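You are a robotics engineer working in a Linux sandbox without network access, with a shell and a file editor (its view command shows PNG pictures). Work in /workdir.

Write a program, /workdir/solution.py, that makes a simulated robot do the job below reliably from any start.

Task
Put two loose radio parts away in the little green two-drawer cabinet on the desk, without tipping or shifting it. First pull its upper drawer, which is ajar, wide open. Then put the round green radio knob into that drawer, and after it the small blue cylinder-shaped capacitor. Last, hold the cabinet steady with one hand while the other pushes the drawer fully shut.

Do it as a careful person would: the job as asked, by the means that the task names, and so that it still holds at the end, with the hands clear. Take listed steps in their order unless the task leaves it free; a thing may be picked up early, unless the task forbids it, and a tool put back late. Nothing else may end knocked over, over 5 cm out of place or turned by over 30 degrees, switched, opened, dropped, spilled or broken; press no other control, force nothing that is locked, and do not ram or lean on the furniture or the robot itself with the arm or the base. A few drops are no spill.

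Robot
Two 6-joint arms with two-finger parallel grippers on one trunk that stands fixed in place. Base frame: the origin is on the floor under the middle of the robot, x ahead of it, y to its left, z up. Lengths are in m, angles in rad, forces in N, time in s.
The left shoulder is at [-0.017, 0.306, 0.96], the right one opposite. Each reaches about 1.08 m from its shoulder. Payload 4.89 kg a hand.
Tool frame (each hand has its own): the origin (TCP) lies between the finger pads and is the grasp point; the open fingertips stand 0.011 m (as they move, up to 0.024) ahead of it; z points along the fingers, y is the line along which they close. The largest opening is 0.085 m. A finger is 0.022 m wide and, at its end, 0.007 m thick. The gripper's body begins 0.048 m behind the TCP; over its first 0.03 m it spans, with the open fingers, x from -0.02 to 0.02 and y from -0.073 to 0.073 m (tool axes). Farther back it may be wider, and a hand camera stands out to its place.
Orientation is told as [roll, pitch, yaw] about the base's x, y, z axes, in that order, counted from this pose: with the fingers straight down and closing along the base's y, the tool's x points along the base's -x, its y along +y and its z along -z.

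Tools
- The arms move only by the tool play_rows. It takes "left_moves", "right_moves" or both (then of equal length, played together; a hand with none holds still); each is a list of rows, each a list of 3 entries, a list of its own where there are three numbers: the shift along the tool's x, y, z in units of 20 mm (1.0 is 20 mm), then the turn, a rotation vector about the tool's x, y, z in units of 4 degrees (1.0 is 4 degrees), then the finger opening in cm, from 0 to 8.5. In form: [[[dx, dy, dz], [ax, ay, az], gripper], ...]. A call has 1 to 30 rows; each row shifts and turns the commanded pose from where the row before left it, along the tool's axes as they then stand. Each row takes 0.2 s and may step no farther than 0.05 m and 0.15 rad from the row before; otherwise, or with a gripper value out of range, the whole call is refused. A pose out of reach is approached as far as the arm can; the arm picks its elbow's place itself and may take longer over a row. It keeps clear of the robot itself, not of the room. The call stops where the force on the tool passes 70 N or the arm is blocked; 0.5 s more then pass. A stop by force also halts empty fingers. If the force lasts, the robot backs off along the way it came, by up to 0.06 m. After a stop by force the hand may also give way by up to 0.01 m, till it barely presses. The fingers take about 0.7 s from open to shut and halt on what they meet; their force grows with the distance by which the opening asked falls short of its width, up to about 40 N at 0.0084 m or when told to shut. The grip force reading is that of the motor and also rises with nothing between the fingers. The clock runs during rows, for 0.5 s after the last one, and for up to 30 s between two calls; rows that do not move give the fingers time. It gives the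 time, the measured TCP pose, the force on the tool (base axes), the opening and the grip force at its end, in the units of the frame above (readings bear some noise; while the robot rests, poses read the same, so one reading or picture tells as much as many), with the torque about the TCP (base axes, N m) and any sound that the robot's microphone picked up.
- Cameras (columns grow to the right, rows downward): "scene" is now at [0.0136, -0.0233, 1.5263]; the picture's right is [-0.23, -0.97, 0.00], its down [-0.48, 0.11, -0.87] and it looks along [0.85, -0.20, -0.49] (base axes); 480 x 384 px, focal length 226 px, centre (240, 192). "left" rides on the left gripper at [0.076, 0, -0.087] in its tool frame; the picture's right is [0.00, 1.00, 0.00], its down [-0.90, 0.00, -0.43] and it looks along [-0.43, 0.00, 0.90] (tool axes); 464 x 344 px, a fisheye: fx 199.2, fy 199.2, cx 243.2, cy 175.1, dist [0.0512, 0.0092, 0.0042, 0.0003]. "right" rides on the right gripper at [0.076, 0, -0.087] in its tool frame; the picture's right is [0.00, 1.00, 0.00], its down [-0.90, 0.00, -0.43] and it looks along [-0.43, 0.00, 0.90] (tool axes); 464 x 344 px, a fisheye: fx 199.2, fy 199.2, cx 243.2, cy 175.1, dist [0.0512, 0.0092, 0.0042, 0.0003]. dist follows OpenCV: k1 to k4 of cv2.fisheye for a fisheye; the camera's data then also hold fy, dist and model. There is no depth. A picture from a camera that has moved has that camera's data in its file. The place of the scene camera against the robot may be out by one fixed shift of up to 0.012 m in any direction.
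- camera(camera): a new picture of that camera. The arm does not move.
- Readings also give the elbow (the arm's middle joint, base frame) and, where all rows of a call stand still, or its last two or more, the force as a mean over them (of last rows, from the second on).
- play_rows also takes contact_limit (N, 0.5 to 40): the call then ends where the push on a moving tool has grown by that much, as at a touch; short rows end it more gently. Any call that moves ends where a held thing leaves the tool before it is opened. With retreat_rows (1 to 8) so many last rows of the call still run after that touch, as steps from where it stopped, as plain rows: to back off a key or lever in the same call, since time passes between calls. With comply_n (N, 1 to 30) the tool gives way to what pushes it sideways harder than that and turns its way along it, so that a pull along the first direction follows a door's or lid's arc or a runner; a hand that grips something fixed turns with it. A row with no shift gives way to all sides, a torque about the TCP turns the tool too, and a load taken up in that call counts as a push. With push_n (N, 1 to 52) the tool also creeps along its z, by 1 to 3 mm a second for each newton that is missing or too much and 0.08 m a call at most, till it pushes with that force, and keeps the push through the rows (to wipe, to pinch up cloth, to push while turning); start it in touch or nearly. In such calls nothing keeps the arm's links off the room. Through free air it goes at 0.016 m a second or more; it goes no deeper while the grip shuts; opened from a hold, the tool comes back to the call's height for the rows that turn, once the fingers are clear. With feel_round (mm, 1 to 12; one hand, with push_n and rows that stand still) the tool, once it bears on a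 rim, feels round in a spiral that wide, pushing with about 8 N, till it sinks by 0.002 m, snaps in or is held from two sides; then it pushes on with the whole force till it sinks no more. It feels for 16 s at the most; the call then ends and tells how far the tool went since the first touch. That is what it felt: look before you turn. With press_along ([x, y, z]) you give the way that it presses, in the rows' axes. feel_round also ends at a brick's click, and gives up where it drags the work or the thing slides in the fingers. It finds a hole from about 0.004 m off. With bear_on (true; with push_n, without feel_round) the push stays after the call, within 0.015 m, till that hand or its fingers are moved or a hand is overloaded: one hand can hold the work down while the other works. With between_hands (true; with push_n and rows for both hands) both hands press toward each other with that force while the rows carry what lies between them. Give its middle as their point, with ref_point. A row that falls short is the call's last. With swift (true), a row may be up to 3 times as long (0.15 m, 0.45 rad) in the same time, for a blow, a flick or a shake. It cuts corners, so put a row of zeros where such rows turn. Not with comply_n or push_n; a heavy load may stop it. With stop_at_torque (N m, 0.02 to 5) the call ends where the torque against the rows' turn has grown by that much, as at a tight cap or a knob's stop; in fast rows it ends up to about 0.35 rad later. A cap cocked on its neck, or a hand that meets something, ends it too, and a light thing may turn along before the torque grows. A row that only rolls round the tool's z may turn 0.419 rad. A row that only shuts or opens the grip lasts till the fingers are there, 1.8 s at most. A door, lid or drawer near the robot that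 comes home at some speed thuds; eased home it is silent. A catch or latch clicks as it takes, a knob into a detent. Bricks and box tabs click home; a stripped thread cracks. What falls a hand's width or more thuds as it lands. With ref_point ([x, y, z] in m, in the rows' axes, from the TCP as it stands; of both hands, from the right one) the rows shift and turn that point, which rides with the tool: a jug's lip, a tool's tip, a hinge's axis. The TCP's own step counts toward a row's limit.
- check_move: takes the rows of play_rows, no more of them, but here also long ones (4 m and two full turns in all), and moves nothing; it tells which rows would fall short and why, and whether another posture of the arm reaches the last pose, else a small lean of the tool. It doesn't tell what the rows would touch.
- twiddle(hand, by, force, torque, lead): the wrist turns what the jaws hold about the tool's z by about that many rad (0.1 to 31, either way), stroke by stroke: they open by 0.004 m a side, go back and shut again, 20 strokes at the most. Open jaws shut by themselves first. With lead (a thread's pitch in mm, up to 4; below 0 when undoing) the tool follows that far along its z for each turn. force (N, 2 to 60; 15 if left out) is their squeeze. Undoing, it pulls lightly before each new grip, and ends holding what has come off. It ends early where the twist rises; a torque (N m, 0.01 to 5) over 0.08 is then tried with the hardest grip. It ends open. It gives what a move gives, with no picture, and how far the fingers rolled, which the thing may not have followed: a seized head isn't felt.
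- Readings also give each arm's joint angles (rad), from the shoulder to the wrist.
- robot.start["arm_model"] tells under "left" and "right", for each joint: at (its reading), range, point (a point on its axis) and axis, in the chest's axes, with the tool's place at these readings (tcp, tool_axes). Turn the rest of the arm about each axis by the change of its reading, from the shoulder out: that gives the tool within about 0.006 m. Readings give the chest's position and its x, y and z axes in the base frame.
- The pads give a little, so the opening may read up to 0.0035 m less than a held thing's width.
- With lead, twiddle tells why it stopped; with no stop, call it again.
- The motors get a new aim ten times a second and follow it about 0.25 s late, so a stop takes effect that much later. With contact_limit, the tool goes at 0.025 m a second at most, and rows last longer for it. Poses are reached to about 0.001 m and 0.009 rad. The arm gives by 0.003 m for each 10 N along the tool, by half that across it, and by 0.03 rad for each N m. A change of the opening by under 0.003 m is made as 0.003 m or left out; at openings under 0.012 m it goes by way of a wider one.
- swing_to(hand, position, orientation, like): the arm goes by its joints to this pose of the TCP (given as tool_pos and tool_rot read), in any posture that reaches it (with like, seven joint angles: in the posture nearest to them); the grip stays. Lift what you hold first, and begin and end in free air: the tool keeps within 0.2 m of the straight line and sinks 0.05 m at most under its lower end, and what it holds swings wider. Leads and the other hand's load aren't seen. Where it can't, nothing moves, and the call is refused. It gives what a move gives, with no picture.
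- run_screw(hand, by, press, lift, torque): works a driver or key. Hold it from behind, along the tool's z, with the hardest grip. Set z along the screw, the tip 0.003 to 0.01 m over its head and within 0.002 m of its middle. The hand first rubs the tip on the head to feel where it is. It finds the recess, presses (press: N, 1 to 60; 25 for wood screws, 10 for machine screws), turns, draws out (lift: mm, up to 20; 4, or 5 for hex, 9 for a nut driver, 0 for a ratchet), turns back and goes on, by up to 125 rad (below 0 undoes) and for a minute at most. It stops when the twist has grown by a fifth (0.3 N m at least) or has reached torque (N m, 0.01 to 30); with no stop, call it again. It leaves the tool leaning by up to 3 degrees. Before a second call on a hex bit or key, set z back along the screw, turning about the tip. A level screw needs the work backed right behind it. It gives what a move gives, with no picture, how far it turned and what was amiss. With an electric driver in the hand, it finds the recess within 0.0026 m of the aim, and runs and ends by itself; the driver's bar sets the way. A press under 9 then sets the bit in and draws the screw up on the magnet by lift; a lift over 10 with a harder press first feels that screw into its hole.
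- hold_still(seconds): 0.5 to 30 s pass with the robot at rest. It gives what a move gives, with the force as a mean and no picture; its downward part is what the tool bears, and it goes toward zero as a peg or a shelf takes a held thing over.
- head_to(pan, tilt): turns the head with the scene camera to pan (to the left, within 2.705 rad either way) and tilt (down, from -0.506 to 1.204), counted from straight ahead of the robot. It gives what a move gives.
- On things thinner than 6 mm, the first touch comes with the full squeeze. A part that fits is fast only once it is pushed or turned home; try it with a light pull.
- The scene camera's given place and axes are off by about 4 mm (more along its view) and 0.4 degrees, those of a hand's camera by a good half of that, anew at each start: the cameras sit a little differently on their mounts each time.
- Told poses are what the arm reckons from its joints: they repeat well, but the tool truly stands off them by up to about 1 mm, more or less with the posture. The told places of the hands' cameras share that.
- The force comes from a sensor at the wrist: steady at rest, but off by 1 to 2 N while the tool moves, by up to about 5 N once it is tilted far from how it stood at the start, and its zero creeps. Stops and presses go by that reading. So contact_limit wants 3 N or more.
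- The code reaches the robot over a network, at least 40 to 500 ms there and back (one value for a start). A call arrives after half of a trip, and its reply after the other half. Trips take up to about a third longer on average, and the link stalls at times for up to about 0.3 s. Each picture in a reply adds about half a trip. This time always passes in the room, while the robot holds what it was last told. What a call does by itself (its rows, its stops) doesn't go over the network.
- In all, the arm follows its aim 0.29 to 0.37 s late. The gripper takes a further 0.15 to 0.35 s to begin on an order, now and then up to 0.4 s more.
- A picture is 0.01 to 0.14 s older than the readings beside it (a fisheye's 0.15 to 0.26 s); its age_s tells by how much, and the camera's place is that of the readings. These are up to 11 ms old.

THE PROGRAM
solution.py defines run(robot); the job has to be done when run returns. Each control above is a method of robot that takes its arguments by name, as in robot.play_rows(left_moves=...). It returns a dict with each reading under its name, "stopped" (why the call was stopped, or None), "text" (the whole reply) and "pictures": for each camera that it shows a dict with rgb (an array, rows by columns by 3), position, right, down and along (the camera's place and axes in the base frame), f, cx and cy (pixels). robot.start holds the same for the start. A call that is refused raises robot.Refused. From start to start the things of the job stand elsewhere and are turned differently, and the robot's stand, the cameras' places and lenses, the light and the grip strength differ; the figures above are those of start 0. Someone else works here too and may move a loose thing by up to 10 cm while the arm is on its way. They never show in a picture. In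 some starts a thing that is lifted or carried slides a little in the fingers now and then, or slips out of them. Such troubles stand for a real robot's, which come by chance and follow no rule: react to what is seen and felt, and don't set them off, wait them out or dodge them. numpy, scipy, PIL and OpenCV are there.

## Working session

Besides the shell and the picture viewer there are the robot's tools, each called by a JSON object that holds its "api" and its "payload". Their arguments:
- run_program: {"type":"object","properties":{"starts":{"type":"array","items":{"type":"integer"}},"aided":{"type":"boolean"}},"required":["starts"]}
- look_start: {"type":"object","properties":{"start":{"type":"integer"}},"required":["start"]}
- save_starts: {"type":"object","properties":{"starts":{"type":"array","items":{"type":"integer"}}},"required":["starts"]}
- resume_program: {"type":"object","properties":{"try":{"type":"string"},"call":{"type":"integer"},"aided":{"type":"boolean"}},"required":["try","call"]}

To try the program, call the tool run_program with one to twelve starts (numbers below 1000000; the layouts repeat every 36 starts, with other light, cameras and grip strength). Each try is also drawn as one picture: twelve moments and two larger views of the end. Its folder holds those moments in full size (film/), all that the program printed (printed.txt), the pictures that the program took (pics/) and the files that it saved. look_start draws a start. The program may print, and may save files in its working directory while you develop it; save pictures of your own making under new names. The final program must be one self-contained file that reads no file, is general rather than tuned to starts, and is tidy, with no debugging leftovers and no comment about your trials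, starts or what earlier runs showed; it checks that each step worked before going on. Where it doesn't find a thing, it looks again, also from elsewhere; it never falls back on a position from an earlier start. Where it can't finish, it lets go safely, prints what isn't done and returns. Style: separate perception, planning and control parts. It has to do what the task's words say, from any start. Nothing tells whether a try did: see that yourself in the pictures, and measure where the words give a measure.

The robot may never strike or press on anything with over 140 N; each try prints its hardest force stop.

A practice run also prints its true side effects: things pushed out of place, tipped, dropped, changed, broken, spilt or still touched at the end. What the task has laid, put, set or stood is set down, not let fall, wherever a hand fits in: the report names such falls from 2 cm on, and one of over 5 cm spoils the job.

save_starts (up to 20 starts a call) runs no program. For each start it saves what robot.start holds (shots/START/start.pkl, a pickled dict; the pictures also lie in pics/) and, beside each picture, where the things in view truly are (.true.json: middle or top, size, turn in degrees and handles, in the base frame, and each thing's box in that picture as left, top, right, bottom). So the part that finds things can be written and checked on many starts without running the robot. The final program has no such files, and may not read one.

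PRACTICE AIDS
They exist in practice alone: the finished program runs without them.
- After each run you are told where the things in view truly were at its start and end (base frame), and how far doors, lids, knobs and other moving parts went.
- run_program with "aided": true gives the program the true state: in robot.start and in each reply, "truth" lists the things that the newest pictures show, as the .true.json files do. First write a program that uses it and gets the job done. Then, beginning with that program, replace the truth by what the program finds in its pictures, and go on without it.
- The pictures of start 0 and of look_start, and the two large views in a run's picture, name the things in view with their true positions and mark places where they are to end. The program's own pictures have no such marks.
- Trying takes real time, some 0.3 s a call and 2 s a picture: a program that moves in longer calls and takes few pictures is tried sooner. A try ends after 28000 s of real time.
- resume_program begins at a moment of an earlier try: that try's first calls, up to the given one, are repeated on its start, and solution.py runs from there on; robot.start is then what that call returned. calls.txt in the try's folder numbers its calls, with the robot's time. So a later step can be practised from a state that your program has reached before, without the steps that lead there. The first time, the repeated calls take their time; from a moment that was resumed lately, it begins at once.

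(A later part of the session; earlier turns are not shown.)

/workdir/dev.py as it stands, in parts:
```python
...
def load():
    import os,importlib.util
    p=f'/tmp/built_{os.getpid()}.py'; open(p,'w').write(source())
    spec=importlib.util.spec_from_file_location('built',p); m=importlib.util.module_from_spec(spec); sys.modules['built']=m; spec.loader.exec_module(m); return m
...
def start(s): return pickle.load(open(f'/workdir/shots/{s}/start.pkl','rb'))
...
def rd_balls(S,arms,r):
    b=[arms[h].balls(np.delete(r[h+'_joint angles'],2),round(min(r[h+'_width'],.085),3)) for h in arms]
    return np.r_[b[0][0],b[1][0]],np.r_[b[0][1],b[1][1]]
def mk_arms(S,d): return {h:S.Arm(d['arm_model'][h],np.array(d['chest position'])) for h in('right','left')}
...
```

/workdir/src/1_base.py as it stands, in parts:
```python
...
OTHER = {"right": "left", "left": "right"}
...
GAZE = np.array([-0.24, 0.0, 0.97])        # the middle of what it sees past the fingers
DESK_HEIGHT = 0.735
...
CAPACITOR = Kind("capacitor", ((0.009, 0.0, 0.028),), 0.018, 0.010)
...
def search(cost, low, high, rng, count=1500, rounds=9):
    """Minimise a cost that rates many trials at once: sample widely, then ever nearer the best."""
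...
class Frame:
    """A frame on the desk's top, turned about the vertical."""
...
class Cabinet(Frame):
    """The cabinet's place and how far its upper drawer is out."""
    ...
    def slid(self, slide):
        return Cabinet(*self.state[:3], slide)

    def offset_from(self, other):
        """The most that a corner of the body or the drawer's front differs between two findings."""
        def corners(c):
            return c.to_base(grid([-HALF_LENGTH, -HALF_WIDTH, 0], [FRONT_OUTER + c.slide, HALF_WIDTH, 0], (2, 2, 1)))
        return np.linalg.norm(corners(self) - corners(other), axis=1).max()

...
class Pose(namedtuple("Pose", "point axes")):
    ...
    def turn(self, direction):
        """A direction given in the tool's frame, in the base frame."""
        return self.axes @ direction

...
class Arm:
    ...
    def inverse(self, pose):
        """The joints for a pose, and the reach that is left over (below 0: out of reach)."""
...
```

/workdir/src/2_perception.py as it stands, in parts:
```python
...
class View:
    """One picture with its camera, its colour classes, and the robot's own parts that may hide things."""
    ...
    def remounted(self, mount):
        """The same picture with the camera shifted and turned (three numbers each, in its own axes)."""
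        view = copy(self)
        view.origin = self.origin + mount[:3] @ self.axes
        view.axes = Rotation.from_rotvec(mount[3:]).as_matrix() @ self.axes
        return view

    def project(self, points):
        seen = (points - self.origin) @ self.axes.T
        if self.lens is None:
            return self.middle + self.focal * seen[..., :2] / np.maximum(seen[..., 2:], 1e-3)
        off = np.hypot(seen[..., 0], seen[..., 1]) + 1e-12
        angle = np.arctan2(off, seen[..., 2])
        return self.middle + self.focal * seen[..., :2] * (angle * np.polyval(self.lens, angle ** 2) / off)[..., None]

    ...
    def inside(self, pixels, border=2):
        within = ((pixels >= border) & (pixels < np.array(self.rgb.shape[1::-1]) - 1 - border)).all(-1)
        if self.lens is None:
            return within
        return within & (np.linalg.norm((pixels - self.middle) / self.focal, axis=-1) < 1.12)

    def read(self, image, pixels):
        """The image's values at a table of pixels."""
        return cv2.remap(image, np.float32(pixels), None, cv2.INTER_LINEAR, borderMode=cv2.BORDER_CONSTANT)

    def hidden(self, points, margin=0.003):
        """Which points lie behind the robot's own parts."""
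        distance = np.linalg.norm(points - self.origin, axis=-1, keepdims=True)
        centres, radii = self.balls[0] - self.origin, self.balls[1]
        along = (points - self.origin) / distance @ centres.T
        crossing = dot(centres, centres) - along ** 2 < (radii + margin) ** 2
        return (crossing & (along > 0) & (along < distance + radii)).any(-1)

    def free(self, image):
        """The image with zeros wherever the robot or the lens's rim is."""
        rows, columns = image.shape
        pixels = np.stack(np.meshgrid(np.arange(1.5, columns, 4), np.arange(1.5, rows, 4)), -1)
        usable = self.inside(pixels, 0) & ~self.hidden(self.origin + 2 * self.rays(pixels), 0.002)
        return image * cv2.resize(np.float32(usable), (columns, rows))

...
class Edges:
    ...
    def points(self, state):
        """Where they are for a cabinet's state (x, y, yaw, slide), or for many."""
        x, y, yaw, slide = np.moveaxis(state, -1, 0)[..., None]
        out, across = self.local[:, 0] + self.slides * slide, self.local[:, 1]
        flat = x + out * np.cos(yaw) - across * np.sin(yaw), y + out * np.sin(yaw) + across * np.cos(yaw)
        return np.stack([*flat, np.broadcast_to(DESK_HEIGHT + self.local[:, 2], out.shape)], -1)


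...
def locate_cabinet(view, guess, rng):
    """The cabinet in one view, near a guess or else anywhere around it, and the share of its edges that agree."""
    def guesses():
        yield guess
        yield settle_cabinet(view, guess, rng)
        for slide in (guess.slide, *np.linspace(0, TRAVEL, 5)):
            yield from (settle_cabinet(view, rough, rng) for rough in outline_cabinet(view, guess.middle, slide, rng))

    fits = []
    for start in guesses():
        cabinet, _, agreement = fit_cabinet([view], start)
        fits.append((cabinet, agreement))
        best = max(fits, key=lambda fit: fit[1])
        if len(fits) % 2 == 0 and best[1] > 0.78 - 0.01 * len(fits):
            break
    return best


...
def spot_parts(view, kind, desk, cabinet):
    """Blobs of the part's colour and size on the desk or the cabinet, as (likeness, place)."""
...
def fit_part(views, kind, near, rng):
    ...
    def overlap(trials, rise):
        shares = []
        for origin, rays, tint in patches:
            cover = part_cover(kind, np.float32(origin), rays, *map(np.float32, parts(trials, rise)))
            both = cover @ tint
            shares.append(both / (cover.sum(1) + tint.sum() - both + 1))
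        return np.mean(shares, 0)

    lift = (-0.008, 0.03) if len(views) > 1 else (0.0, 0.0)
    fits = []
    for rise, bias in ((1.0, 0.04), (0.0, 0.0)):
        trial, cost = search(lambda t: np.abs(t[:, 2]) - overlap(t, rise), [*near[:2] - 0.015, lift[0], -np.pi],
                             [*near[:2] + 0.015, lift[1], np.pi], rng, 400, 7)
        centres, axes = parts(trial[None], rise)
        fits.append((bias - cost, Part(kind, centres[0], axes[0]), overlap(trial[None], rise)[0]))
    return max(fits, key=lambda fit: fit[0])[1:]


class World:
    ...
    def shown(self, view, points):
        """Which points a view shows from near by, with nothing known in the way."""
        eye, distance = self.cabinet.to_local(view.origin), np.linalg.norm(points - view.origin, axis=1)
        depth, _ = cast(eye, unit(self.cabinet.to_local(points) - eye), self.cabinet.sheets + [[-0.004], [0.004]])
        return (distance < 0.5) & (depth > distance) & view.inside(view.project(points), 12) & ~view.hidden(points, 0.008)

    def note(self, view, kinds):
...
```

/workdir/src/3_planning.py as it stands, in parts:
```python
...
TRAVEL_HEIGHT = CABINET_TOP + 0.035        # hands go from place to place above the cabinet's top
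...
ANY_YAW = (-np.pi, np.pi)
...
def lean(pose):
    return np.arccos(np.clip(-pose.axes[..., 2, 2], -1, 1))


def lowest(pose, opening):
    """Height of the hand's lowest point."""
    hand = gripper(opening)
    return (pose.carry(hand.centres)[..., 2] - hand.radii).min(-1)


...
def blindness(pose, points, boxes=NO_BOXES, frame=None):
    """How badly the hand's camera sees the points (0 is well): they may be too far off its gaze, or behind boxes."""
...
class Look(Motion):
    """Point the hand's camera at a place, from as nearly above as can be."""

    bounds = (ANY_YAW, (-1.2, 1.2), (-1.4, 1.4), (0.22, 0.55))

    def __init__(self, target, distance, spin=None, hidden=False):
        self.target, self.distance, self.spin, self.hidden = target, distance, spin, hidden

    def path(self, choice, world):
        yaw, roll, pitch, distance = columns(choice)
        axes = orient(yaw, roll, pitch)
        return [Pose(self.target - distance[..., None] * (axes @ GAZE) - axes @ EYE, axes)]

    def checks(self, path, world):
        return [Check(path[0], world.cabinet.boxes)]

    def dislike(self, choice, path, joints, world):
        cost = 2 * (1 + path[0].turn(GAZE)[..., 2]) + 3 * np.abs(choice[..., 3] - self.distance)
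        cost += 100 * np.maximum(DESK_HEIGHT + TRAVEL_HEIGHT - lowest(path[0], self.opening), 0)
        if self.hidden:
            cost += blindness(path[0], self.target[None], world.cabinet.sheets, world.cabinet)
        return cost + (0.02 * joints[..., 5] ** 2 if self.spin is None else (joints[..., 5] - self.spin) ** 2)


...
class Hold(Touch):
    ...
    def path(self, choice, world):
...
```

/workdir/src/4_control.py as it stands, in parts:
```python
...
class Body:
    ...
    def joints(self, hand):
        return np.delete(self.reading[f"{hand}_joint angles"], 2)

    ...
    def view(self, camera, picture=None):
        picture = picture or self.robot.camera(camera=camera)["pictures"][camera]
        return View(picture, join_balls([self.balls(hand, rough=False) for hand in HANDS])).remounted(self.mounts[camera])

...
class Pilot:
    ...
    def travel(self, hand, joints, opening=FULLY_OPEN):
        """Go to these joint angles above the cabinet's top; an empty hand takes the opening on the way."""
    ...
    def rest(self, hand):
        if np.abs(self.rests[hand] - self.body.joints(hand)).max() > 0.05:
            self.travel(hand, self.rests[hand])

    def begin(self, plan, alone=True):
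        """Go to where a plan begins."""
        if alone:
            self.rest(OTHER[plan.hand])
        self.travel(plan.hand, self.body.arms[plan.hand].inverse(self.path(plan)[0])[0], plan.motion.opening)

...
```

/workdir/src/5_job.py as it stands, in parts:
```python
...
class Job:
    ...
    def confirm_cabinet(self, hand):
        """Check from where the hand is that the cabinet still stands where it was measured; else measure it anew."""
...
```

```bash
cd /workdir; cat src/4_control.py; cat src/dev_log.py; cat build.py dev.py
```

```text
# ======================================================================================
# Control
# ======================================================================================

ROW_SHIFT, ROW_TURN, MOST_ROWS = 0.02, np.radians(4), 30
BUMP = 6.0             # a push on the hand that ends a move near things
TOUCH = 3.5            # a push that counts as having touched, in slow moves
HOLD_FORCE = 14.0


def turn_between(a, b):
    return Rotation.from_matrix(a.axes.T @ b.axes).as_rotvec()


class Body:
    """The robot: its latest readings, its cameras, and the moves of one hand at a time."""

    def __init__(self, robot):
        self.robot, self.reading = robot, robot.start
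        self.arms = {hand: Arm(robot.start["arm_model"][hand], np.array(robot.start["chest position"])) for hand in HANDS}
        self.orders = dict.fromkeys(HANDS, FULLY_OPEN)
        self.mounts = {camera: np.zeros(6) for camera in (*HANDS, "scene")}

    def pose(self, hand):
        turn = Rotation.from_euler("xyz", self.reading[f"{hand}_tool_rot"]).as_matrix()
        return Pose(np.array(self.reading[f"{hand}_tool_pos"]), turn * [-1, 1, -1])

    def joints(self, hand):
        return np.delete(self.reading[f"{hand}_joint angles"], 2)

    def width(self, hand):
        return round(float(np.clip(self.reading[f"{hand}_width"], 0, FULLY_OPEN)), 3)

    def force(self, hand):
        return np.array(self.reading.get(f"{hand}_mean force", self.reading[f"{hand}_force"]))

    def balls(self, hand, rough=True):
        return self.arms[hand].balls(self.joints(hand), self.width(hand), rough)

    def view(self, camera, picture=None):
        picture = picture or self.robot.camera(camera=camera)["pictures"][camera]
        return View(picture, join_balls([self.balls(hand, rough=False) for hand in HANDS])).remounted(self.mounts[camera])

    def turn_head(self, pan, tilt):
        self.reading = self.robot.head_to(pan=pan, tilt=tilt)

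    def play(self, hand, poses, rest=0, **options):
        """Go through these poses, one row each, then rest for some rows. Gives why it stopped, or None."""
        poses = [self.pose(hand), *poses]
        poses += poses[-1:] * rest
        rows = [[((b.point - a.point) @ a.axes / ROW_SHIFT).tolist(), (turn_between(a, b) / ROW_TURN).tolist(), 100 * self.orders[hand]]
                for a, b in zip(poses, poses[1:])]
        for first in range(0, len(rows), MOST_ROWS):
            try:
                self.reading = self.robot.play_rows(**{f"{hand}_moves": rows[first:first + MOST_ROWS]}, **options)
            except self.robot.Refused as refusal:
                raise Trouble(f"a move was refused: {refusal}") from None
            if self.reading["stopped"]:
                return self.reading["stopped"]
        return None

    def follow(self, hand, poses):
        """Go along a finely sampled path in free air, speeding up and slowing down gently."""
        steps = [max(np.linalg.norm(b.point - a.point) / 0.035, np.linalg.norm(turn_between(a, b)) / 0.11)
                 for a, b in zip(poses, poses[1:])]
        done = np.cumsum([0, *steps])
        pace = np.minimum(np.bartlett(int(done[-1]) + 6)[1:-1] * (done[-1] + 5) / 6, 1)
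        marks = np.searchsorted(done, np.cumsum(pace) / pace.sum() * done[-1]).clip(0, len(poses) - 1)
        return self.play(hand, [poses[mark] for mark in marks], rest=2)

    def line(self, hand, goal, step=0.02, **options):
        """Go straight to a pose, by about this much in a row."""
        start = self.pose(hand)
        shift, turn = goal.point - start.point, turn_between(start, goal)
        count = int(max(np.linalg.norm(shift) / step, np.linalg.norm(turn) / 0.1)) + 1
        return self.play(hand, [Pose(start.point + share * shift, start.axes @ Rotation.from_rotvec(share * turn).as_matrix())
                                for share in np.linspace(0, 1, count + 1)[1:]], **options)

    def miss(self, hand, goal):
        return np.linalg.norm(goal.point - self.pose(hand).point)

    def trim(self, hand, goal):
        """Take out what is left of an error, and check that the hand is there."""
        if self.miss(hand, goal) > 0.001:
            self.line(hand, goal, rest=2, contact_limit=BUMP)
        if self.miss(hand, goal) > 0.004:
            raise Trouble(f"the {hand} hand did not get to its place")

    def grip(self, hand, opening, rest=5):
        self.orders[hand] = opening
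        self.play(hand, [], rest)

    def bear_down(self, hand):
        """Press straight down, and go on doing so until this hand next moves."""
        self.play(hand, [], 10, push_n=HOLD_FORCE, press_along=(-UP @ self.pose(hand).axes).tolist(), bear_on=True)


class Pilot:
    """Takes the hands along planned ways, and remembers how to get them out again."""

    def __init__(self, body, planner):
        self.body, self.planner = body, planner
        self.rests = {hand: body.joints(hand) for hand in HANDS}
        self.ways_out = {hand: [] for hand in HANDS}
        self.held = dict.fromkeys(HANDS)

    def plan(self, hand, *motions):
        """A plan for this hand with the other one at rest; None if there is no room for it."""
        other = self.body.arms[OTHER[hand]].balls(self.rests[OTHER[hand]], FULLY_OPEN, rough=True)
        plan = self.planner.plan_any(hand, motions, other)
        return plan if plan.margin >= LEAST_MARGIN else None

    def path(self, plan):
        return plan.motion.path(plan.choice, self.planner.world)

    def check_hold(self, hand):
        if self.held[hand] and not 0.008 < self.body.width(hand) < 0.034:
            kind, self.held[hand] = self.held[hand].kind, None
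            self.planner.world.lose(kind)
            raise Trouble(f"the {kind.name} is not in the fingers")

    def travel(self, hand, joints, opening=FULLY_OPEN):
        """Go to these joint angles above the cabinet's top; an empty hand takes the opening on the way."""
        body = self.body
        self.back_out(hand)
        if not self.held[hand]:
            body.orders[hand] = opening
        if np.abs(joints - body.joints(hand)).max() < 0.01:
            return body.grip(hand, body.orders[hand])
        poses = self.planner.route(hand, body.joints(hand), joints, Carry(body.width(hand), self.held[hand]), body.balls(OTHER[hand]))
        if poses is None:
            raise Trouble(f"there is no clear way for the {hand} arm")
        stopped = body.follow(hand, poses)
        if stopped:
            body.grip(hand, body.orders[hand])
        self.check_hold(hand)
        if stopped or body.miss(hand, poses[-1]) > 0.01:
            raise Trouble(f"the {hand} arm was stopped on its way: {stopped}")

    def rest(self, hand):
        if np.abs(self.rests[hand] - self.body.joints(hand)).max() > 0.05:
            self.travel(hand, self.rests[hand])

    def begin(self, plan, alone=True):
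        """Go to where a plan begins."""
        if alone:
            self.rest(OTHER[plan.hand])
        self.travel(plan.hand, self.body.arms[plan.hand].inverse(self.path(plan)[0])[0], plan.motion.opening)

    def advance(self, hand, goal, step=0.02, limit=BUMP):
        """Go straight on among things until the goal or a touch. Gives whether something was touched."""
        self.ways_out[hand].append(self.body.pose(hand))
        stopped = self.body.line(hand, goal, step, rest=2, contact_limit=limit)
        if stopped and self.held[hand]:
            self.body.grip(hand, 0.0)
        self.check_hold(hand)
        return bool(stopped)

    def reach(self, hand, goal):
        """Go straight to a goal that should be free."""
        if self.advance(hand, goal):
            raise Trouble(f"the {hand} hand met something on its way in")
        self.body.trim(hand, goal)

    def back_out(self, hand):
        """Go back up the way the hand came."""
        while self.ways_out[hand]:
            goal = self.ways_out[hand].pop()
            if self.body.line(hand, goal, 0.012):
                self.body.grip(hand, self.body.orders[hand])
                self.body.line(hand, goal, 0.012, contact_limit=2 * BUMP)
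        self.check_hold(hand)




# ---------------- development logging (not part of the final program) ----------------
import pickle as _pk, time as _tm, traceback as _tb
np.set_printoptions(precision=4, suppress=True, linewidth=220)
_L = open("log.txt", "w"); _T = {}; _SHOTS = []; _J = {}; _t0 = _tm.time()
def _log(*a):
    r = _J["body"].reading if "body" in _J else {}
    print("%6.1f" % r.get("time_s", 0), *a, file=_L, flush=True)
def _truecab():
    t, d = _T.get("card file"), _T.get("upper card file drawer")
    if not t or not d: return None
    h, c = np.array(d["handles"][0]), np.array(t["centre"])
    return Cabinet(c[0], c[1], np.angle(np.exp(1j * np.arctan2(*(h - c)[1::-1])) + np.exp(1j * np.radians(t["yaw"] - 90))), d["now"])
def _cerr(c):
    t = _truecab()
    if t is None: return c.state
    return "err", np.r_[t.to_local(c.origin)[:2] * 1e3, np.degrees((c.yaw - t.yaw + np.pi) % (2 * np.pi) - np.pi), (c.slide - t.slide) * 1e3].round(1), "true", t.state
def _perr(p):
    t = _T.get("radio knob" if p.kind is KNOB else "capacitor")
    return (p.kind.name, p.centre, "up" if p.upright else p.axis) + (("err", ((p.centre - t["centre"]) * 1e3).round(1), "tilt", t.get("tilt")) if t else ())
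class _Robot:
    def __init__(s, r): s.r, s.start, s.Refused = r, r.start, r.Refused; s.upd(r.start)
    def upd(s, x):
        for t in x.get("truth", []): _T[t["name"]] = t
    def camera(s, camera):
        x = s.r.camera(camera=camera); s.upd(x); b = _J["body"]; w = _J.get("world")
        _SHOTS.append(dict(cam=camera, pic=x["pictures"][camera], truth=dict(_T), reading={k: v for k, v in b.reading.items() if k not in ("pictures", "truth")},
                           mount=b.mounts[camera].copy(), cab=w and w.cabinet.state, desk=w and (*w.desk.origin[:2], w.desk.yaw), who=[f.name for f in _tb.extract_stack()[-6:-2]]))
        _log("  picture", len(_SHOTS) - 1, camera); return x
    def head_to(s, **k): return s.r.head_to(**k)
    def play_rows(s, **k):
        x = s.r.play_rows(**k); s.upd(x); h = "left" if "left_moves" in k else "right"
        _log("     rows", h, len(k[h + "_moves"]), {a: b for a, b in k.items() if "moves" not in a and a != "press_along"}, x[h + "_tool_pos"], "F", x.get(h + "_mean force", x[h + "_force"]),
             "oF", x[OTHER[h] + "_force"], "w", x[h + "_width"], (x["stopped"] or "")[:110], x.get("heard") or "")
        return x
def _wrap(owner, name, show):
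    f = getattr(owner, name) if owner else globals()[name]
    def g(*a, **k):
        out = f(*a, **k); show(out, *a, **k); return out
    setattr(owner, name, g) if owner else globals().__setitem__(name, g)
def _enter(owner, name):
    f = getattr(owner, name)
    def g(*a, **k):
        _log(">>", name, *[x.name for x in a[1:] if isinstance(x, Kind)], "(real %.0f)" % (_tm.time() - _t0))
        try: return f(*a, **k)
        except Trouble as e: _log("!!", name, e); raise
    setattr(owner, name, g)
for _n in "measure_cabinet confirm_cabinet find inspect ready_pair pull_drawer push_drawer pick_up set_down set_aside withdraw".split(): _enter(Job, _n)
_wrap(Body, "__init__", lambda o, s, *a: _J.update(body=s))
_wrap(World, "__init__", lambda o, s, *a: (_J.update(world=s), _log("desk", s.desk.origin, s.desk.yaw)))
_wrap(None, "fit_cabinet", lambda o, v, *a: _log("   fit_cab", len(v), "%.2f" % o[2], *_cerr(o[0]), *([(o[1] * 1e3).round(1)] if len(v) > 2 else [])))
_wrap(None, "fit_part", lambda o, v, *a: _log("   fit_part", len(v), "%.2f" % o[1], *_perr(o[0])))
_wrap(World, "put", lambda o, s, p, t=1: _log("   put %.2f" % t, *_perr(p)))
_wrap(Planner, "plan", lambda p, *a: _log("   plan", p.hand, type(p.motion).__name__, "c%.1f m%.2f" % (p.cost, p.margin), p.choice.round(3)))
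_run = run
def run(robot):
    try: _run(_Robot(robot))
    except Exception: _log(_tb.format_exc()); print(_tb.format_exc()[-600:])
    finally: _pk.dump(_SHOTS, open("shots.pkl", "wb")); print("pictures", len(_SHOTS), "real %.0f s" % (_tm.time() - _t0))
import sys,dev
s=dev.source()
if 'final' not in sys.argv: s+=open('/workdir/src/dev_log.py').read()
open('/workdir/solution.py','w').write(s); compile(s,'solution.py','exec'); print(len(s.splitlines()),'lines')
import glob,pickle,types,sys
import numpy as np
def source(): return ''.join(open(f).read() for f in sorted(glob.glob('/workdir/src/[0-9]_*.py')))
def load():
    import os,importlib.util
    p=f'/tmp/built_{os.getpid()}.py'; open(p,'w').write(source())
    spec=importlib.util.spec_from_file_location('built',p); m=importlib.util.module_from_spec(spec); sys.modules['built']=m; spec.loader.exec_module(m); return m
NAMES='reach joint furnL furnH deskL deskH cabL cabH parts self other'.split()
def why(P,p,other):
    path=p.motion.path(p.choice,P.world); ch=p.motion.checks(path,P.world)
    M=np.array([P.margins(p.hand,*P.arms[p.hand].inverse(c.pose),c,p.motion,other) for c in ch])
    return ','.join('%s%.1f'%(NAMES[i],M[:,i].min()) for i in np.argsort(M.min(0))[:3] if M[:,i].min()<1)
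np.set_printoptions(precision=4,suppress=True,linewidth=200)
def start(s): return pickle.load(open(f'/workdir/shots/{s}/start.pkl','rb'))
def rd_pose(S,r,h): return S.Pose(np.array(r[h+'_tool_pos']), S.Rotation.from_euler('xyz',r[h+'_tool_rot']).as_matrix()*[-1,1,-1])
def rd_balls(S,arms,r):
    b=[arms[h].balls(np.delete(r[h+'_joint angles'],2),round(min(r[h+'_width'],.085),3)) for h in arms]
    return np.r_[b[0][0],b[1][0]],np.r_[b[0][1],b[1][1]]
def mk_arms(S,d): return {h:S.Arm(d['arm_model'][h],np.array(d['chest position'])) for h in('right','left')}
def true_cab(S,T):
    t=T['card file']; d=T['upper card file drawer']
    h=np.array(d['handles'][0]); c=np.array(t['centre']); y1=np.arctan2(*(h-c)[1::-1]); y2=np.radians(t['yaw']-90)
    y=np.angle(np.exp(1j*y1)+np.exp(1j*y2))
    return S.Cabinet(c[0],c[1],y,d['now'])
```

```bash
cd /workdir; cat src/5_job.py
```

```text
# ======================================================================================
# The job
# ======================================================================================

ATTEMPTS = 8
WIDE_OPEN, SHUT = TRAVEL - 0.012, 0.004


def survey(body, rng):
    """Find the desk and, roughly, the cabinet; look around with the head if the first pictures don't show them."""
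    views = [body.view(camera, picture) for camera, picture in body.robot.start["pictures"].items()]
    for pan in (0.0, -0.6, 0.6, -1.2, 1.2, None):
        desk = find_desk(views, rng)
        place = spot_cabinet(views, desk) if desk else None
        if place is not None:
            return World(desk, Cabinet(*place[:2], 0.0, AJAR))
        if pan is not None:
            body.turn_head(pan, 0.6)
            views.append(body.view("scene"))
    raise Trouble("the desk or the cabinet is nowhere to be seen")


class Job:
    """The steps of the task. Each checks its result and raises Trouble if it is to be tried again."""

    def __init__(self, robot):
        self.rng, self.body = np.random.default_rng(0), Body(robot)
        self.world = survey(self.body, self.rng)
        self.planner = Planner(self.body.arms, self.world, self.rng)
        self.pilot = Pilot(self.body, self.planner)
        self.scout = self.hands_by_nearness(self.world.cabinet.origin)[0]
        self.cabinet_sure = False
        self.last_seen = {kind: self.world.desk.to_base([0.2, 0.05, 0]) for kind in KINDS}

    def hands_by_nearness(self, point):
        return sorted(HANDS, key=lambda hand: np.linalg.norm(point - self.body.arms[hand].base))

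    def loose(self):
        held = [part.kind for part in self.pilot.held.values() if part]
        return [kind for kind in KINDS if kind not in self.world.stored and kind not in held]

    # ---- looking ----

    def look(self, hands, motion):
        for hand in hands:
            plan = self.pilot.plan(hand, motion)
            if plan:
                self.pilot.begin(plan)
                return self.body.view(hand)
        raise Trouble("no hand can look there")

    def measure_cabinet(self, spins=(-0.8, 0.8), mount_spread=(1e-5, 1e-5)):
        """Look at the cabinet from above with the hand turned in several ways, and fit it to all those views."""
        world, views = self.world, []
        for spin in spins * 4:
            view = self.look([self.scout], Look(world.cabinet.middle, 0.28, spin))
            found, agreement = locate_cabinet(view, world.cabinet, self.rng)
            if agreement < 0.55:
                continue
            views = [*views, view] if found.offset_from(world.cabinet) < 0.025 else [view]
            world.move_cabinet(found)
            if len(views) >= len(spins):
                found, mount, agreement = fit_cabinet(views[-len(spins):], found, mount_spread)
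                if agreement > 0.62:
                    world.move_cabinet(found)
                    self.body.mounts[self.scout] += mount
                    for view in views:
                        world.note(view.remounted(mount), self.loose())
                    self.cabinet_sure = True
                    return
        raise Trouble("the cabinet cannot be made out")

    def confirm_cabinet(self, hand):
        """Check from where the hand is that the cabinet still stands where it was measured; else measure it anew."""
        before, view = self.world.cabinet, self.body.view(hand)
        start = before if hand == self.scout else settle_cabinet(view, before, self.rng)
        found, _, agreement = fit_cabinet([view], start)
        if agreement > 0.6 and found.offset_from(before) < (0.006 if hand == self.scout else 0.015):
            return True
        self.measure_cabinet()
        if self.world.cabinet.offset_from(before) > 0.004:
            raise Trouble("the cabinet has been moved")
        return False

    def find(self, kind):
        """Look at where a part was seen; failing that, at the places not yet seen, the nearest ones first."""
        world = self.world
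        for _ in range(14):
            if kind in world.parts:
                place = world.parts[kind].centre
                view = self.look(self.hands_by_nearness(place), Look(place, 0.33, hidden=True))
                del world.parts[kind], world.trust[kind]
                world.note(view, self.loose())
                if kind in world.parts and np.linalg.norm(world.parts[kind].centre - place) < 0.04:
                    self.last_seen[kind] = world.parts[kind].centre
                    return view
                continue
            places = world.unseen_places(kind)
            if not len(places):
                world.lookalikes[kind] = np.zeros((0, 3))
                world.lose(kind)
                self.measure_cabinet()
                continue
            place = places[np.linalg.norm(places - self.last_seen[kind], axis=1).argmin()]
            world.unseen[kind] &= np.linalg.norm(world.places - place, axis=1) > 0.025
            world.note(self.look(self.hands_by_nearness(place), Look(place, 0.33, hidden=True)), self.loose())
        raise Trouble(f"the {kind.name} is nowhere to be seen")

    def inspect(self, plan, views):
        """Refit the part that is to be grasped to the newest close view, and to the earlier ones that agree with it."""
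        world, expected, view = self.world, plan.motion.part, self.body.view(plan.hand)
        kind = expected.kind
        spots = [place for _, place in spot_parts(view, kind, world.desk, world.cabinet)
                 if np.linalg.norm(place - expected.centre) < 0.02]
        if not spots:
            world.lose(kind)
            world.note(view, self.loose())
            raise Trouble(f"the {kind.name} is no longer where it was")
        views.append(view)
        part, overlap = fit_part(views, kind, spots[0], self.rng)
        if overlap < 0.4:
            world.lookalikes[kind] = np.r_[world.lookalikes[kind], spots[:1]]
            world.lose(kind)
            raise Trouble(f"that is not the {kind.name}")
        world.put(part)
        plan.motion.part = part
        askew = not part.upright and abs(part.axis @ self.body.pose(plan.hand).axes[:, 1]) > 0.3
        if askew or self.planner.rate(plan.hand, plan.motion, plan.choice, self.body.balls(OTHER[plan.hand]))[1] < LEAST_MARGIN / 2:
            raise Trouble(f"the {kind.name} has to be taken another way")

    # ---- the drawer ----

    def ready_pair(self, pair):
        """Bring both hands over their places and have the holding one bear down on the cabinet."""
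        hold, work = pair
        first, second = sorted(pair, key=lambda plan: plan.hand == self.scout)
        while True:
            self.pilot.begin(first)
            self.pilot.begin(second, alone=False)
            if self.confirm_cabinet(self.scout):
                break
            self.pilot.begin(first)
            self.pilot.begin(second, alone=False)
            break
        _, over, touch = self.pilot.path(hold)
        self.pilot.reach(hold.hand, over)
        free = self.body.force(hold.hand)
        if not self.pilot.advance(hold.hand, touch.moved(-0.006 * UP), 0.001, TOUCH):
            raise Trouble("the holding hand did not meet the cabinet")
        self.body.bear_down(hold.hand)
        if (self.body.force(hold.hand) - free)[2] < HOLD_FORCE / 3:
            raise Trouble("the holding hand does not bear on the cabinet")

    def release_pair(self, pair, slide):
        self.world.move_cabinet(self.world.cabinet.slid(slide))
        for plan in pair[::-1]:
            self.pilot.back_out(plan.hand)
        self.measure_cabinet()

    def pull_drawer(self):
        """Pull the drawer wide open, with the other hand steadying the cabinet if it can reach."""
        pilot, cabinet = self.pilot, self.world.cabinet
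        plans = self.planner.plan_pair([Pull()])
        if plans:
            self.ready_pair(plans)
        else:
            plans = (pilot.plan(self.scout, Pull()),)
            if plans[0] is None:
                raise Trouble("no hand can get behind the drawer's front")
            pilot.begin(plans[0])
            if not self.confirm_cabinet(self.scout):
                pilot.begin(plans[0])
        hand = plans[-1].hand
        above, hook, pulled, free, away = pilot.path(plans[-1])
        pilot.reach(hand, between(hook, above, 0.7))
        pilot.reach(hand, hook)
        self.body.line(hand, pulled, 0.003, rest=2, contact_limit=22)
        short = (pulled.point - self.body.pose(hand).point) @ cabinet.outward
        pilot.ways_out[hand] = [pose.moved(-short * cabinet.outward) for pose in (away, free)]
        self.release_pair(plans, max(TRAVEL - 0.003 - short, cabinet.slide))
        if self.world.cabinet.slide < WIDE_OPEN:
            raise Trouble("the drawer is not wide open yet")

    def push_drawer(self, slide):
        """Push the drawer in to this slide while the other hand holds the cabinet; to 0, it is eased home."""
        pilot, body, cabinet = self.pilot, self.body, self.world.cabinet
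        pair = self.planner.plan_pair([Push(opening, slide) for opening in Touch.OPENINGS])
        if pair is None:
            raise Trouble("the hands cannot hold the cabinet and push its drawer at once")
        self.ready_pair(pair)
        hand = pair[1].hand
        _, before, home, free, away = pilot.path(pair[1])
        pilot.reach(hand, before)
        stopped = body.line(hand, home.moved(0.005 * cabinet.outward), 0.004, contact_limit=22)
        if not stopped and slide == 0:
            body.line(hand, home.moved(-0.006 * cabinet.outward), 0.0006, contact_limit=7)
        short = (body.pose(hand).point - home.point) @ cabinet.outward
        pilot.ways_out[hand] = [pose.moved(short * cabinet.outward) for pose in (away, free)]
        self.release_pair(pair, np.clip(slide + short, 0, cabinet.slide))

    # ---- the parts ----

    def plan_grasp(self, part):
        """The best grasp, by a hand that can then reach into the drawer with the part upright if there is one."""
        plans = []
        for hand in self.hands_by_nearness(part.centre):
            plan = self.pilot.plan(hand, Grasp(part))
            if plan:
                plans.append(plan._replace(cost=plan.cost + (hand != self.scout) * 1.5))
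        return min(plans, key=lambda plan: plan.cost, default=None)

    def pick_up(self, plan, view):
        pilot, hand, views = self.pilot, plan.hand, [view]
        pilot.begin(plan)
        _, clear, near, _ = pilot.path(plan)
        pilot.reach(hand, clear)
        pilot.reach(hand, near)
        self.inspect(plan, views)
        _, _, near, take = pilot.path(plan)
        pilot.reach(hand, between(take, near, 0.7))
        if pilot.advance(hand, take, 0.003):
            if self.body.miss(hand, take) > 0.012:
                raise Trouble("the fingers met something on the way down")
            self.body.line(hand, self.body.pose(hand).moved(0.004 * UP))
        self.body.grip(hand, 0.0, 8)
        pilot.held[hand] = plan.motion.held_part(self.body.pose(hand))
        self.world.lose(plan.motion.part.kind)
        pilot.check_hold(hand)
        pilot.back_out(hand)

    def set_down(self, plan):
        """Lower the held part until it touches, and let go. Gives where it then is."""
        pilot, body, hand = self.pilot, self.body, plan.hand
        above, down, _ = pilot.path(plan)
        body.trim(hand, above)
        if not pilot.advance(hand, between(down, above, 0.014 / (above.point - down.point)[2]), 0.004):
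            pilot.advance(hand, down.moved(-0.002 * UP), 0.0007, TOUCH)
        if body.miss(hand, down) > 0.016:
            raise Trouble("the hand met something before the part was down")
        held, pose, pilot.held[hand] = pilot.held[hand], body.pose(hand), None
        body.grip(hand, body.width(hand) + 0.010, 6)
        pilot.back_out(hand)
        return Part(held.kind, pose.carry(held.centre[None])[0], pose.turn(held.axis))

    def set_aside(self, hand):
        """Put the held part on a free place of the desk that is handy for the hand nearest the cabinet."""
        held = self.pilot.held[hand]
        places = self.world.free_places(held.kind)
        far = np.maximum(np.linalg.norm(places - self.body.arms[self.scout].base, axis=1), 0.8)
        for place in places[np.argsort(3 * far + np.linalg.norm(places - self.last_seen[held.kind], axis=1))][:24:3]:
            plan = self.pilot.plan(hand, SetDown(held, place))
            if plan:
                self.pilot.begin(plan)
                return self.world.put(self.set_down(plan))
        raise Trouble(f"there is no free place for the {held.kind.name}")

    def clear_the_way(self):
        """Before the drawer comes out over them, move such parts aside as could not be taken afterwards."""
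        world = self.world
        for kind in self.loose():
            if kind not in world.parts or box_distance(world.cabinet.to_local(world.parts[kind].centre + 0.1 * UP),
                                                       world.cabinet.slid(TRAVEL).floor) < 0.08:
                view = self.find(kind)
                ajar, world.cabinet = world.cabinet, world.cabinet.slid(TRAVEL)
                later, world.cabinet = self.plan_grasp(world.parts[kind]), ajar
                now = None if later and later.cost < 3 else self.plan_grasp(world.parts[kind])
                if now and (later is None or now.cost < later.cost - 2):
                    self.pick_up(now, view)
                    self.set_aside(now.hand)

    # ---- the steps ----

    def study_cabinet(self):
        self.measure_cabinet((-1.9, 0.0, 1.9), (0.0013, 0.003))

    def open_drawer(self):
        if self.world.cabinet.slide < WIDE_OPEN:
            self.let_go()
            self.clear_the_way()
            self.pull_drawer()

    def put_away(self, kind):
        world, pilot = self.world, self.pilot
        self.open_drawer()
        if kind in self.loose():
            view = self.find(kind)
            if world.cabinet.holds(world.parts[kind].centre):
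                return world.stored.add(kind)
            plan = self.plan_grasp(world.parts[kind])
            if plan is None:
                self.push_drawer(AJAR)
                raise Trouble(f"the {kind.name} cannot be taken with the drawer open")
            self.pick_up(plan, view)
        hand = next(hand for hand in HANDS if pilot.held[hand])
        plan = pilot.plan(hand, SetDown(pilot.held[hand]))
        if plan is None:
            self.set_aside(hand)
            raise Trouble(f"the {kind.name} has to be taken anew to get into the drawer")
        pilot.begin(plan)
        if not self.confirm_cabinet(hand):
            pilot.begin(plan)
        world.put(self.set_down(plan))
        self.find(kind)
        if not world.cabinet.holds(world.parts[kind].centre):
            raise Trouble(f"the {kind.name} is not in the drawer")
        world.stored.add(kind)

    def shut_drawer(self):
        self.push_drawer(0.0)
        if self.world.cabinet.slide > SHUT:
            raise Trouble("the drawer is not fully shut yet")

    def let_go(self):
        for hand in HANDS:
            if self.pilot.held[hand]:
                self.set_aside(hand)

    def withdraw(self):
        self.let_go()
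        for hand in self.hands_by_nearness(self.world.cabinet.origin):
            self.pilot.back_out(hand)
        for hand in self.hands_by_nearness(self.world.cabinet.origin):
            self.pilot.rest(hand)

    def attempt(self, step):
        """Try a step until it works, backing the hands out after each trouble. Gives whether it did."""
        for _ in range(ATTEMPTS):
            try:
                for hand in HANDS:
                    self.pilot.back_out(hand)
                step()
                return True
            except Trouble as trouble:
                print(f"Trying again: {trouble}.")
        return False


def run(robot):
    names = ["measure the cabinet", "open the drawer", "put the knob in", "put the capacitor in", "shut the drawer"]
    try:
        job = Job(robot)
    except Trouble as trouble:
        return print(f"Nothing is done: {trouble}.")
    steps = [job.study_cabinet, job.open_drawer, lambda: job.put_away(KNOB), lambda: job.put_away(CAPACITOR), job.shut_drawer]
    done = next((index for index, step in enumerate(steps) if not job.attempt(step)), len(steps))
    left = names[done:] + ([] if job.attempt(job.withdraw) else ["take the hands clear"])
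    print("Not done: " + ", ".join(left) + "." if left else "Done: both parts are in the drawer, and it is shut.")
```

```bash
cd /workdir; cat > t_show.py <<'E'
import sys,pickle,cv2,numpy as np,dev
S=dev.load()
run=sys.argv[1]; sh=pickle.load(open(f'runs/{run}/shots.pkl','rb')); name=sys.argv[2]
arms=dev.mk_arms(S,dev.start(0))
kind=S.KNOB if name=='knob' else S.CAPACITOR
rows=[]
for i in map(int,sys.argv[3:]):
    s=sh[i]; v=S.View(s['pic'],dev.rd_balls(S,arms,s['reading'])).remounted(s['mount'])
    c=np.array(s['truth']['radio knob' if name=='knob' else 'capacitor']['centre']); p=v.project(c); x,y=p.astype(int)
    rgb=np.array(s['pic']['rgb'],np.uint8); R=20
    def crop(im): 
        im=cv2.copyMakeBorder(im,R,R,R,R,cv2.BORDER_CONSTANT); return cv2.resize(im[y:y+2*R,x:x+2*R],(240,240),interpolation=cv2.INTER_NEAREST)
    t=np.uint8(np.dstack([v.free(v.tints[kind])]*3)*255)
    rows.append(np.hstack([cv2.resize(rgb,(324,240)),crop(rgb),crop(t)]))
    print(i,p.round(),np.linalg.norm(c-v.origin).round(3),S.spot_parts(v,kind,S.Frame(*s['desk']),S.Cabinet(*s['cab'])))
cv2.imwrite('v/a.png',np.vstack(rows)[...,::-1])
E
python t_show.py 008_start4 cap 14 15 16 27 8
```

```text
14 [247. 135.] 0.328 []
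15 [121. 146.] 0.377 [(np.float64(0.2954801013210667), array([ 0.7318, -0.1525,  0.749 ]))]
16 [245. 133.] 0.329 []
27 [420. 146.] 0.502 [(np.float64(0.488011511395197), array([ 0.73  , -0.1498,  0.749 ]))]
8 [296. 108.] 0.342 [(np.float64(0.23684402534702698), array([ 0.7273, -0.154 ,  0.749 ]))]
```

View /workdir/v/a.png

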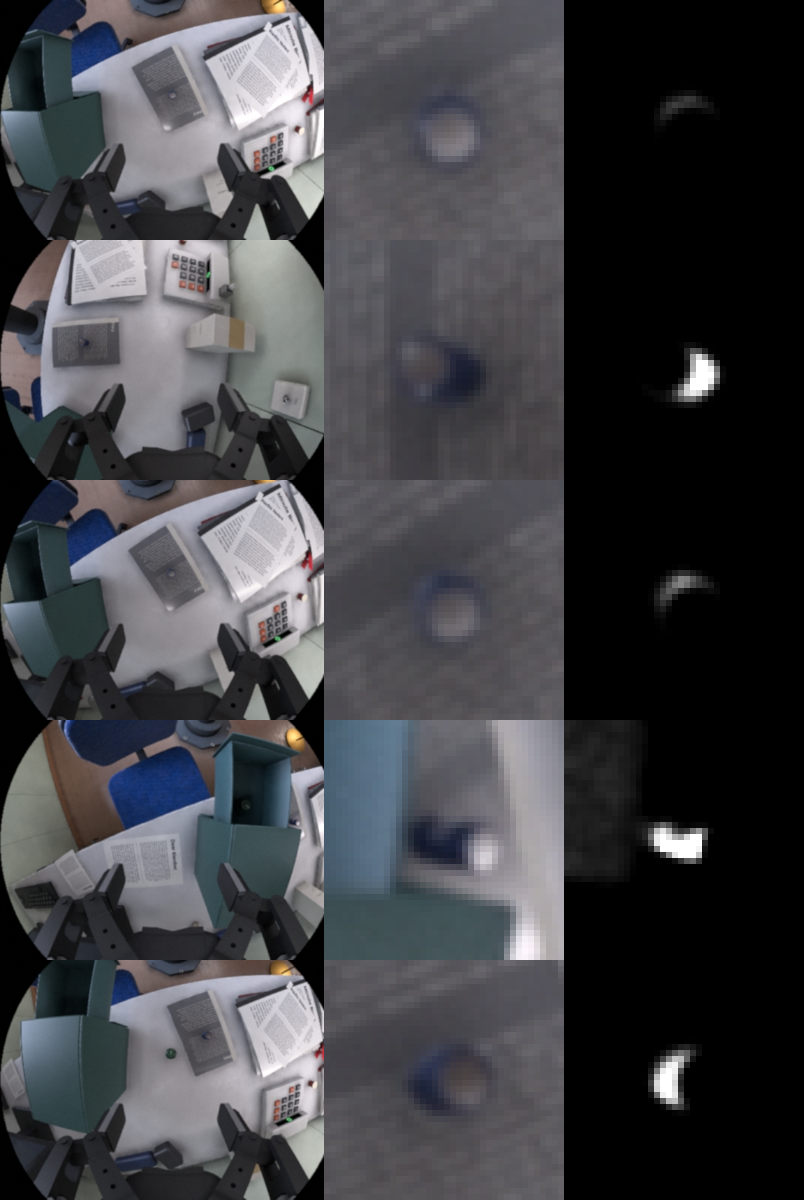

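```bash
cd /workdir; cat > t_pics.py <<'E'
import sys,pickle,cv2,numpy as np
sh=pickle.load(open(f'runs/{sys.argv[1]}/shots.pkl','rb'))
ims=[cv2.putText(cv2.resize(np.array(sh[int(i)]['pic']['rgb'],np.uint8),(464,344)),i,(5,25),0,0.8,(255,255,0),2) for i in sys.argv[2:]]
while len(ims)%3: ims.append(ims[0]*0)
cv2.imwrite('v/a.png',np.vstack([np.hstack(ims[i:i+3]) for i in range(0,len(ims),3)])[...,::-1])
E
python t_pics.py 008_start4 3 9 11 12 13 26; cat runs/008_start4/printed.txt; grep -n "heard\|thud\|click" runs/008_start4/log.txt | head
```

```text
Trying again: the knob is no longer where it was.
Trying again: there is no clear way for the right arm.
Trying again: there is no clear way for the right arm.
Trying again: the capacitor is nowhere to be seen.
Trying again: the capacitor is nowhere to be seen.
Trying again: the capacitor is nowhere to be seen.
Trying again: the capacitor is nowhere to be seen.
Trying again: the capacitor is nowhere to be seen.
Trying again: the capacitor is nowhere to be seen.
Not done: put the capacitor in, shut the drawer.
pictures 124 real 1822 s
```

View /workdir/v/a.png

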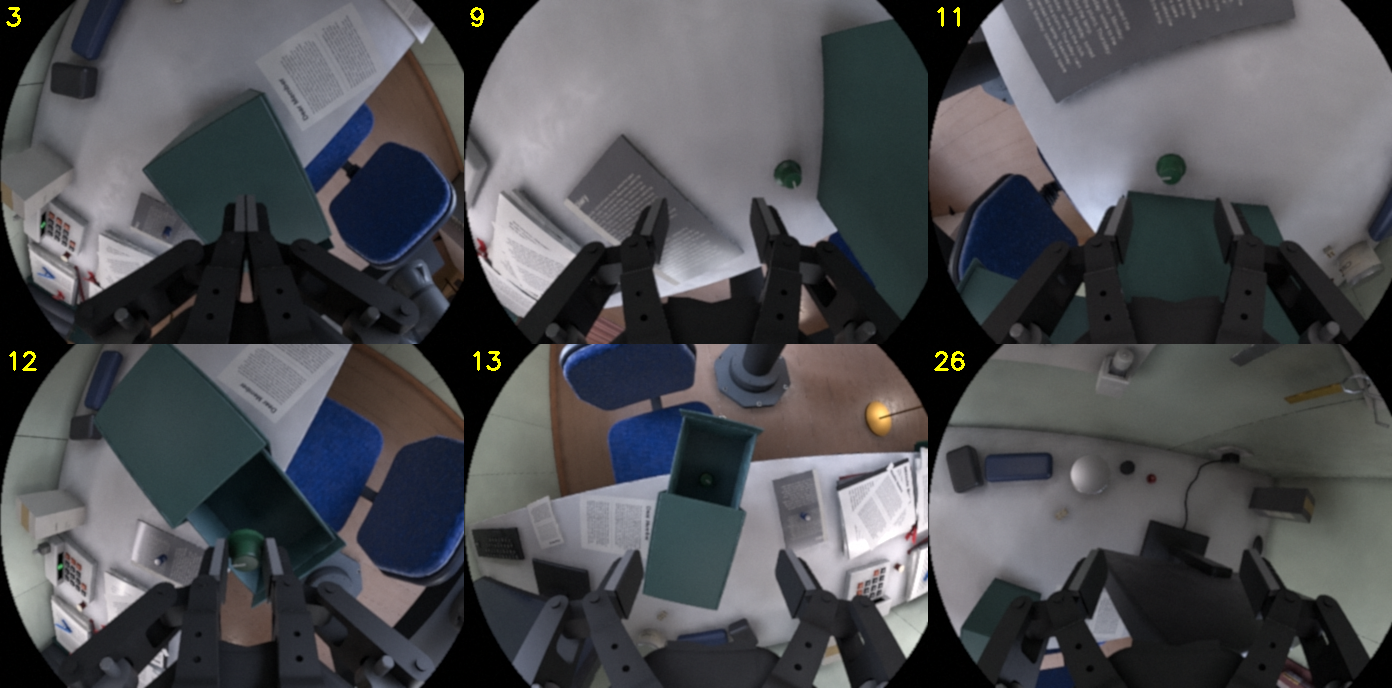

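```bash
cd /workdir; python - <<'E'
import re
def sub(f,a,b):
    s=open(f).read(); assert s.count(a)==1,(f,a,s.count(a)); open(f,'w').write(s.replace(a,b))
f='src/3_planning.py'
sub(f,'''    """Point the hand's camera at a place, from as nearly above as can be."""

    bounds = (ANY_YAW, (-1.2, 1.2), (-1.4, 1.4), (0.22, 0.55))

    def __init__(self, target, distance, spin=None, hidden=False):
        self.target, self.distance, self.spin, self.hidden = target, distance, spin, hidden
''','''    """Point the hand's camera at a place.

    Given a spin of the wrist, it looks from straight above. Else it looks at a slant, past the cabinet,
    so that the side of a standing part shows.
    """

    bounds = (ANY_YAW, (-0.9, 0.9), (-1.1, 1.1), (0.22, 0.55))

    def __init__(self, target, spin=None):
        self.target, self.spin = target, spin
''')
sub(f,'''        cost = 2 * (1 + path[0].turn(GAZE)[..., 2]) + 3 * np.abs(choice[..., 3] - self.distance)
        cost += 100 * np.maximum(DESK_HEIGHT + TRAVEL_HEIGHT - lowest(path[0], self.opening), 0)
        if self.hidden:
            cost += blindness(path[0], self.target[None], world.cabinet.sheets, world.cabinet)
        return cost + (0.02 * joints[..., 5] ** 2 if self.spin is None else (joints[..., 5] - self.spin) ** 2)
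''','''        slant = np.arccos(np.clip(-path[0].turn(GAZE)[..., 2], -1, 1))
        cost = 3 * np.abs(choice[..., 3] - 0.28)
        cost += 100 * np.maximum(DESK_HEIGHT + TRAVEL_HEIGHT - lowest(path[0], self.opening), 0)
        if self.spin is not None:
            return cost + slant ** 2 + (joints[..., 5] - self.spin) ** 2
        return (cost + 6 * (slant - 0.45) ** 2 + 0.5 * lean(path[0]) ** 2 + 0.02 * joints[..., 5] ** 2
                + blindness(path[0], self.target[None], world.cabinet.sheets, world.cabinet))
''')
f='src/2_perception.py'
sub(f,'''    lift = (-0.008, 0.03) if len(views) > 1 else (0.0, 0.0)
    fits = []
    for rise, bias in ((1.0, 0.04), (0.0, 0.0)):
        trial, cost = search(lambda t: np.abs(t[:, 2]) - overlap(t, rise), [*near[:2] - 0.015, lift[0], -np.pi],
                             [*near[:2] + 0.015, lift[1], np.pi], rng, 400, 7)
''','''    fits = []
    for rise, bias in ((1.0, 0.04), (0.0, 0.0)) if kind is CAPACITOR else ((1.0, 0.0),):
        trial, cost = search(lambda t: 3 * t[:, 2] - overlap(t, rise), [*near[:2] - 0.015, 0.0, -np.pi],
                             [*near[:2] + 0.015, 0.025, np.pi], rng, 400, 7)
''')
sub(f,'''        """Which points a view shows from near by, with nothing known in the way."""''','''        """Which points a view shows from near by and at a slant, with nothing known in the way."""''')
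sub(f,'''        return (distance < 0.5) & (depth > distance) & view.inside(view.project(points), 12) & ~view.hidden(points, 0.008)
''','''        return ((distance < 0.5) & (depth > distance) & (view.origin[2] - points[:, 2] < 0.985 * distance)
                & view.inside(view.project(points), 12) & ~view.hidden(points, 0.008))
''')
f='src/5_job.py'
sub(f,'Look(world.cabinet.middle, 0.28, spin)','Look(world.cabinet.middle, spin)')
s=open(f).read().replace('Look(place, 0.33, hidden=True)','Look(place)'); open(f,'w').write(s)
sub(f,'''        if agreement > 0.6 and found.offset_from(before) < (0.006''','''        if agreement > 0.6 and found.slid(before.slide).offset_from(before) < (0.006''')
sub(f,'''        while True:
            self.pilot.begin(first)
            self.pilot.begin(second, alone=False)
            if self.confirm_cabinet(self.scout):
                break
            self.pilot.begin(first)
            self.pilot.begin(second, alone=False)
            break
''','''        self.approach(*sorted(pair, key=lambda plan: plan.hand == self.scout))
''')
sub(f,'''        hold, work = pair
        first, second = sorted(pair, key=lambda plan: plan.hand == self.scout)
''','''        hold = pair[0]
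''')
sub(f,'''            pilot.begin(plans[0])
            if not self.confirm_cabinet(self.scout):
                pilot.begin(plans[0])
''','''            self.approach(*plans)
''')
sub(f,'''        pilot.begin(plan)
        if not self.confirm_cabinet(hand):
            pilot.begin(plan)
''','''        self.approach(plan)
''')
sub(f,'''    def find(self, kind):''','''    def approach(self, *plans):
        """Bring the hands to where their plans at the cabinet begin, and make sure that it has not moved meanwhile."""
        self.pilot.begin(*plans)
        if not self.confirm_cabinet(plans[-1].hand):
            self.pilot.begin(*plans)

    def find(self, kind):''')
f='src/4_control.py'
sub(f,'''    def begin(self, plan, alone=True):
        """Go to where a plan begins."""
        if alone:
            self.rest(OTHER[plan.hand])
        self.travel(plan.hand, self.body.arms[plan.hand].inverse(self.path(plan)[0])[0], plan.motion.opening)
''','''    def begin(self, *plans):
        """Go to where the plans begin, one hand after the other; the second hand makes way first."""
        self.rest(OTHER[plans[0].hand])
        for plan in plans:
            self.travel(plan.hand, self.body.arms[plan.hand].inverse(self.path(plan)[0])[0], plan.motion.opening)
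''')
E
python build.py
```

```text
1736 lines
```

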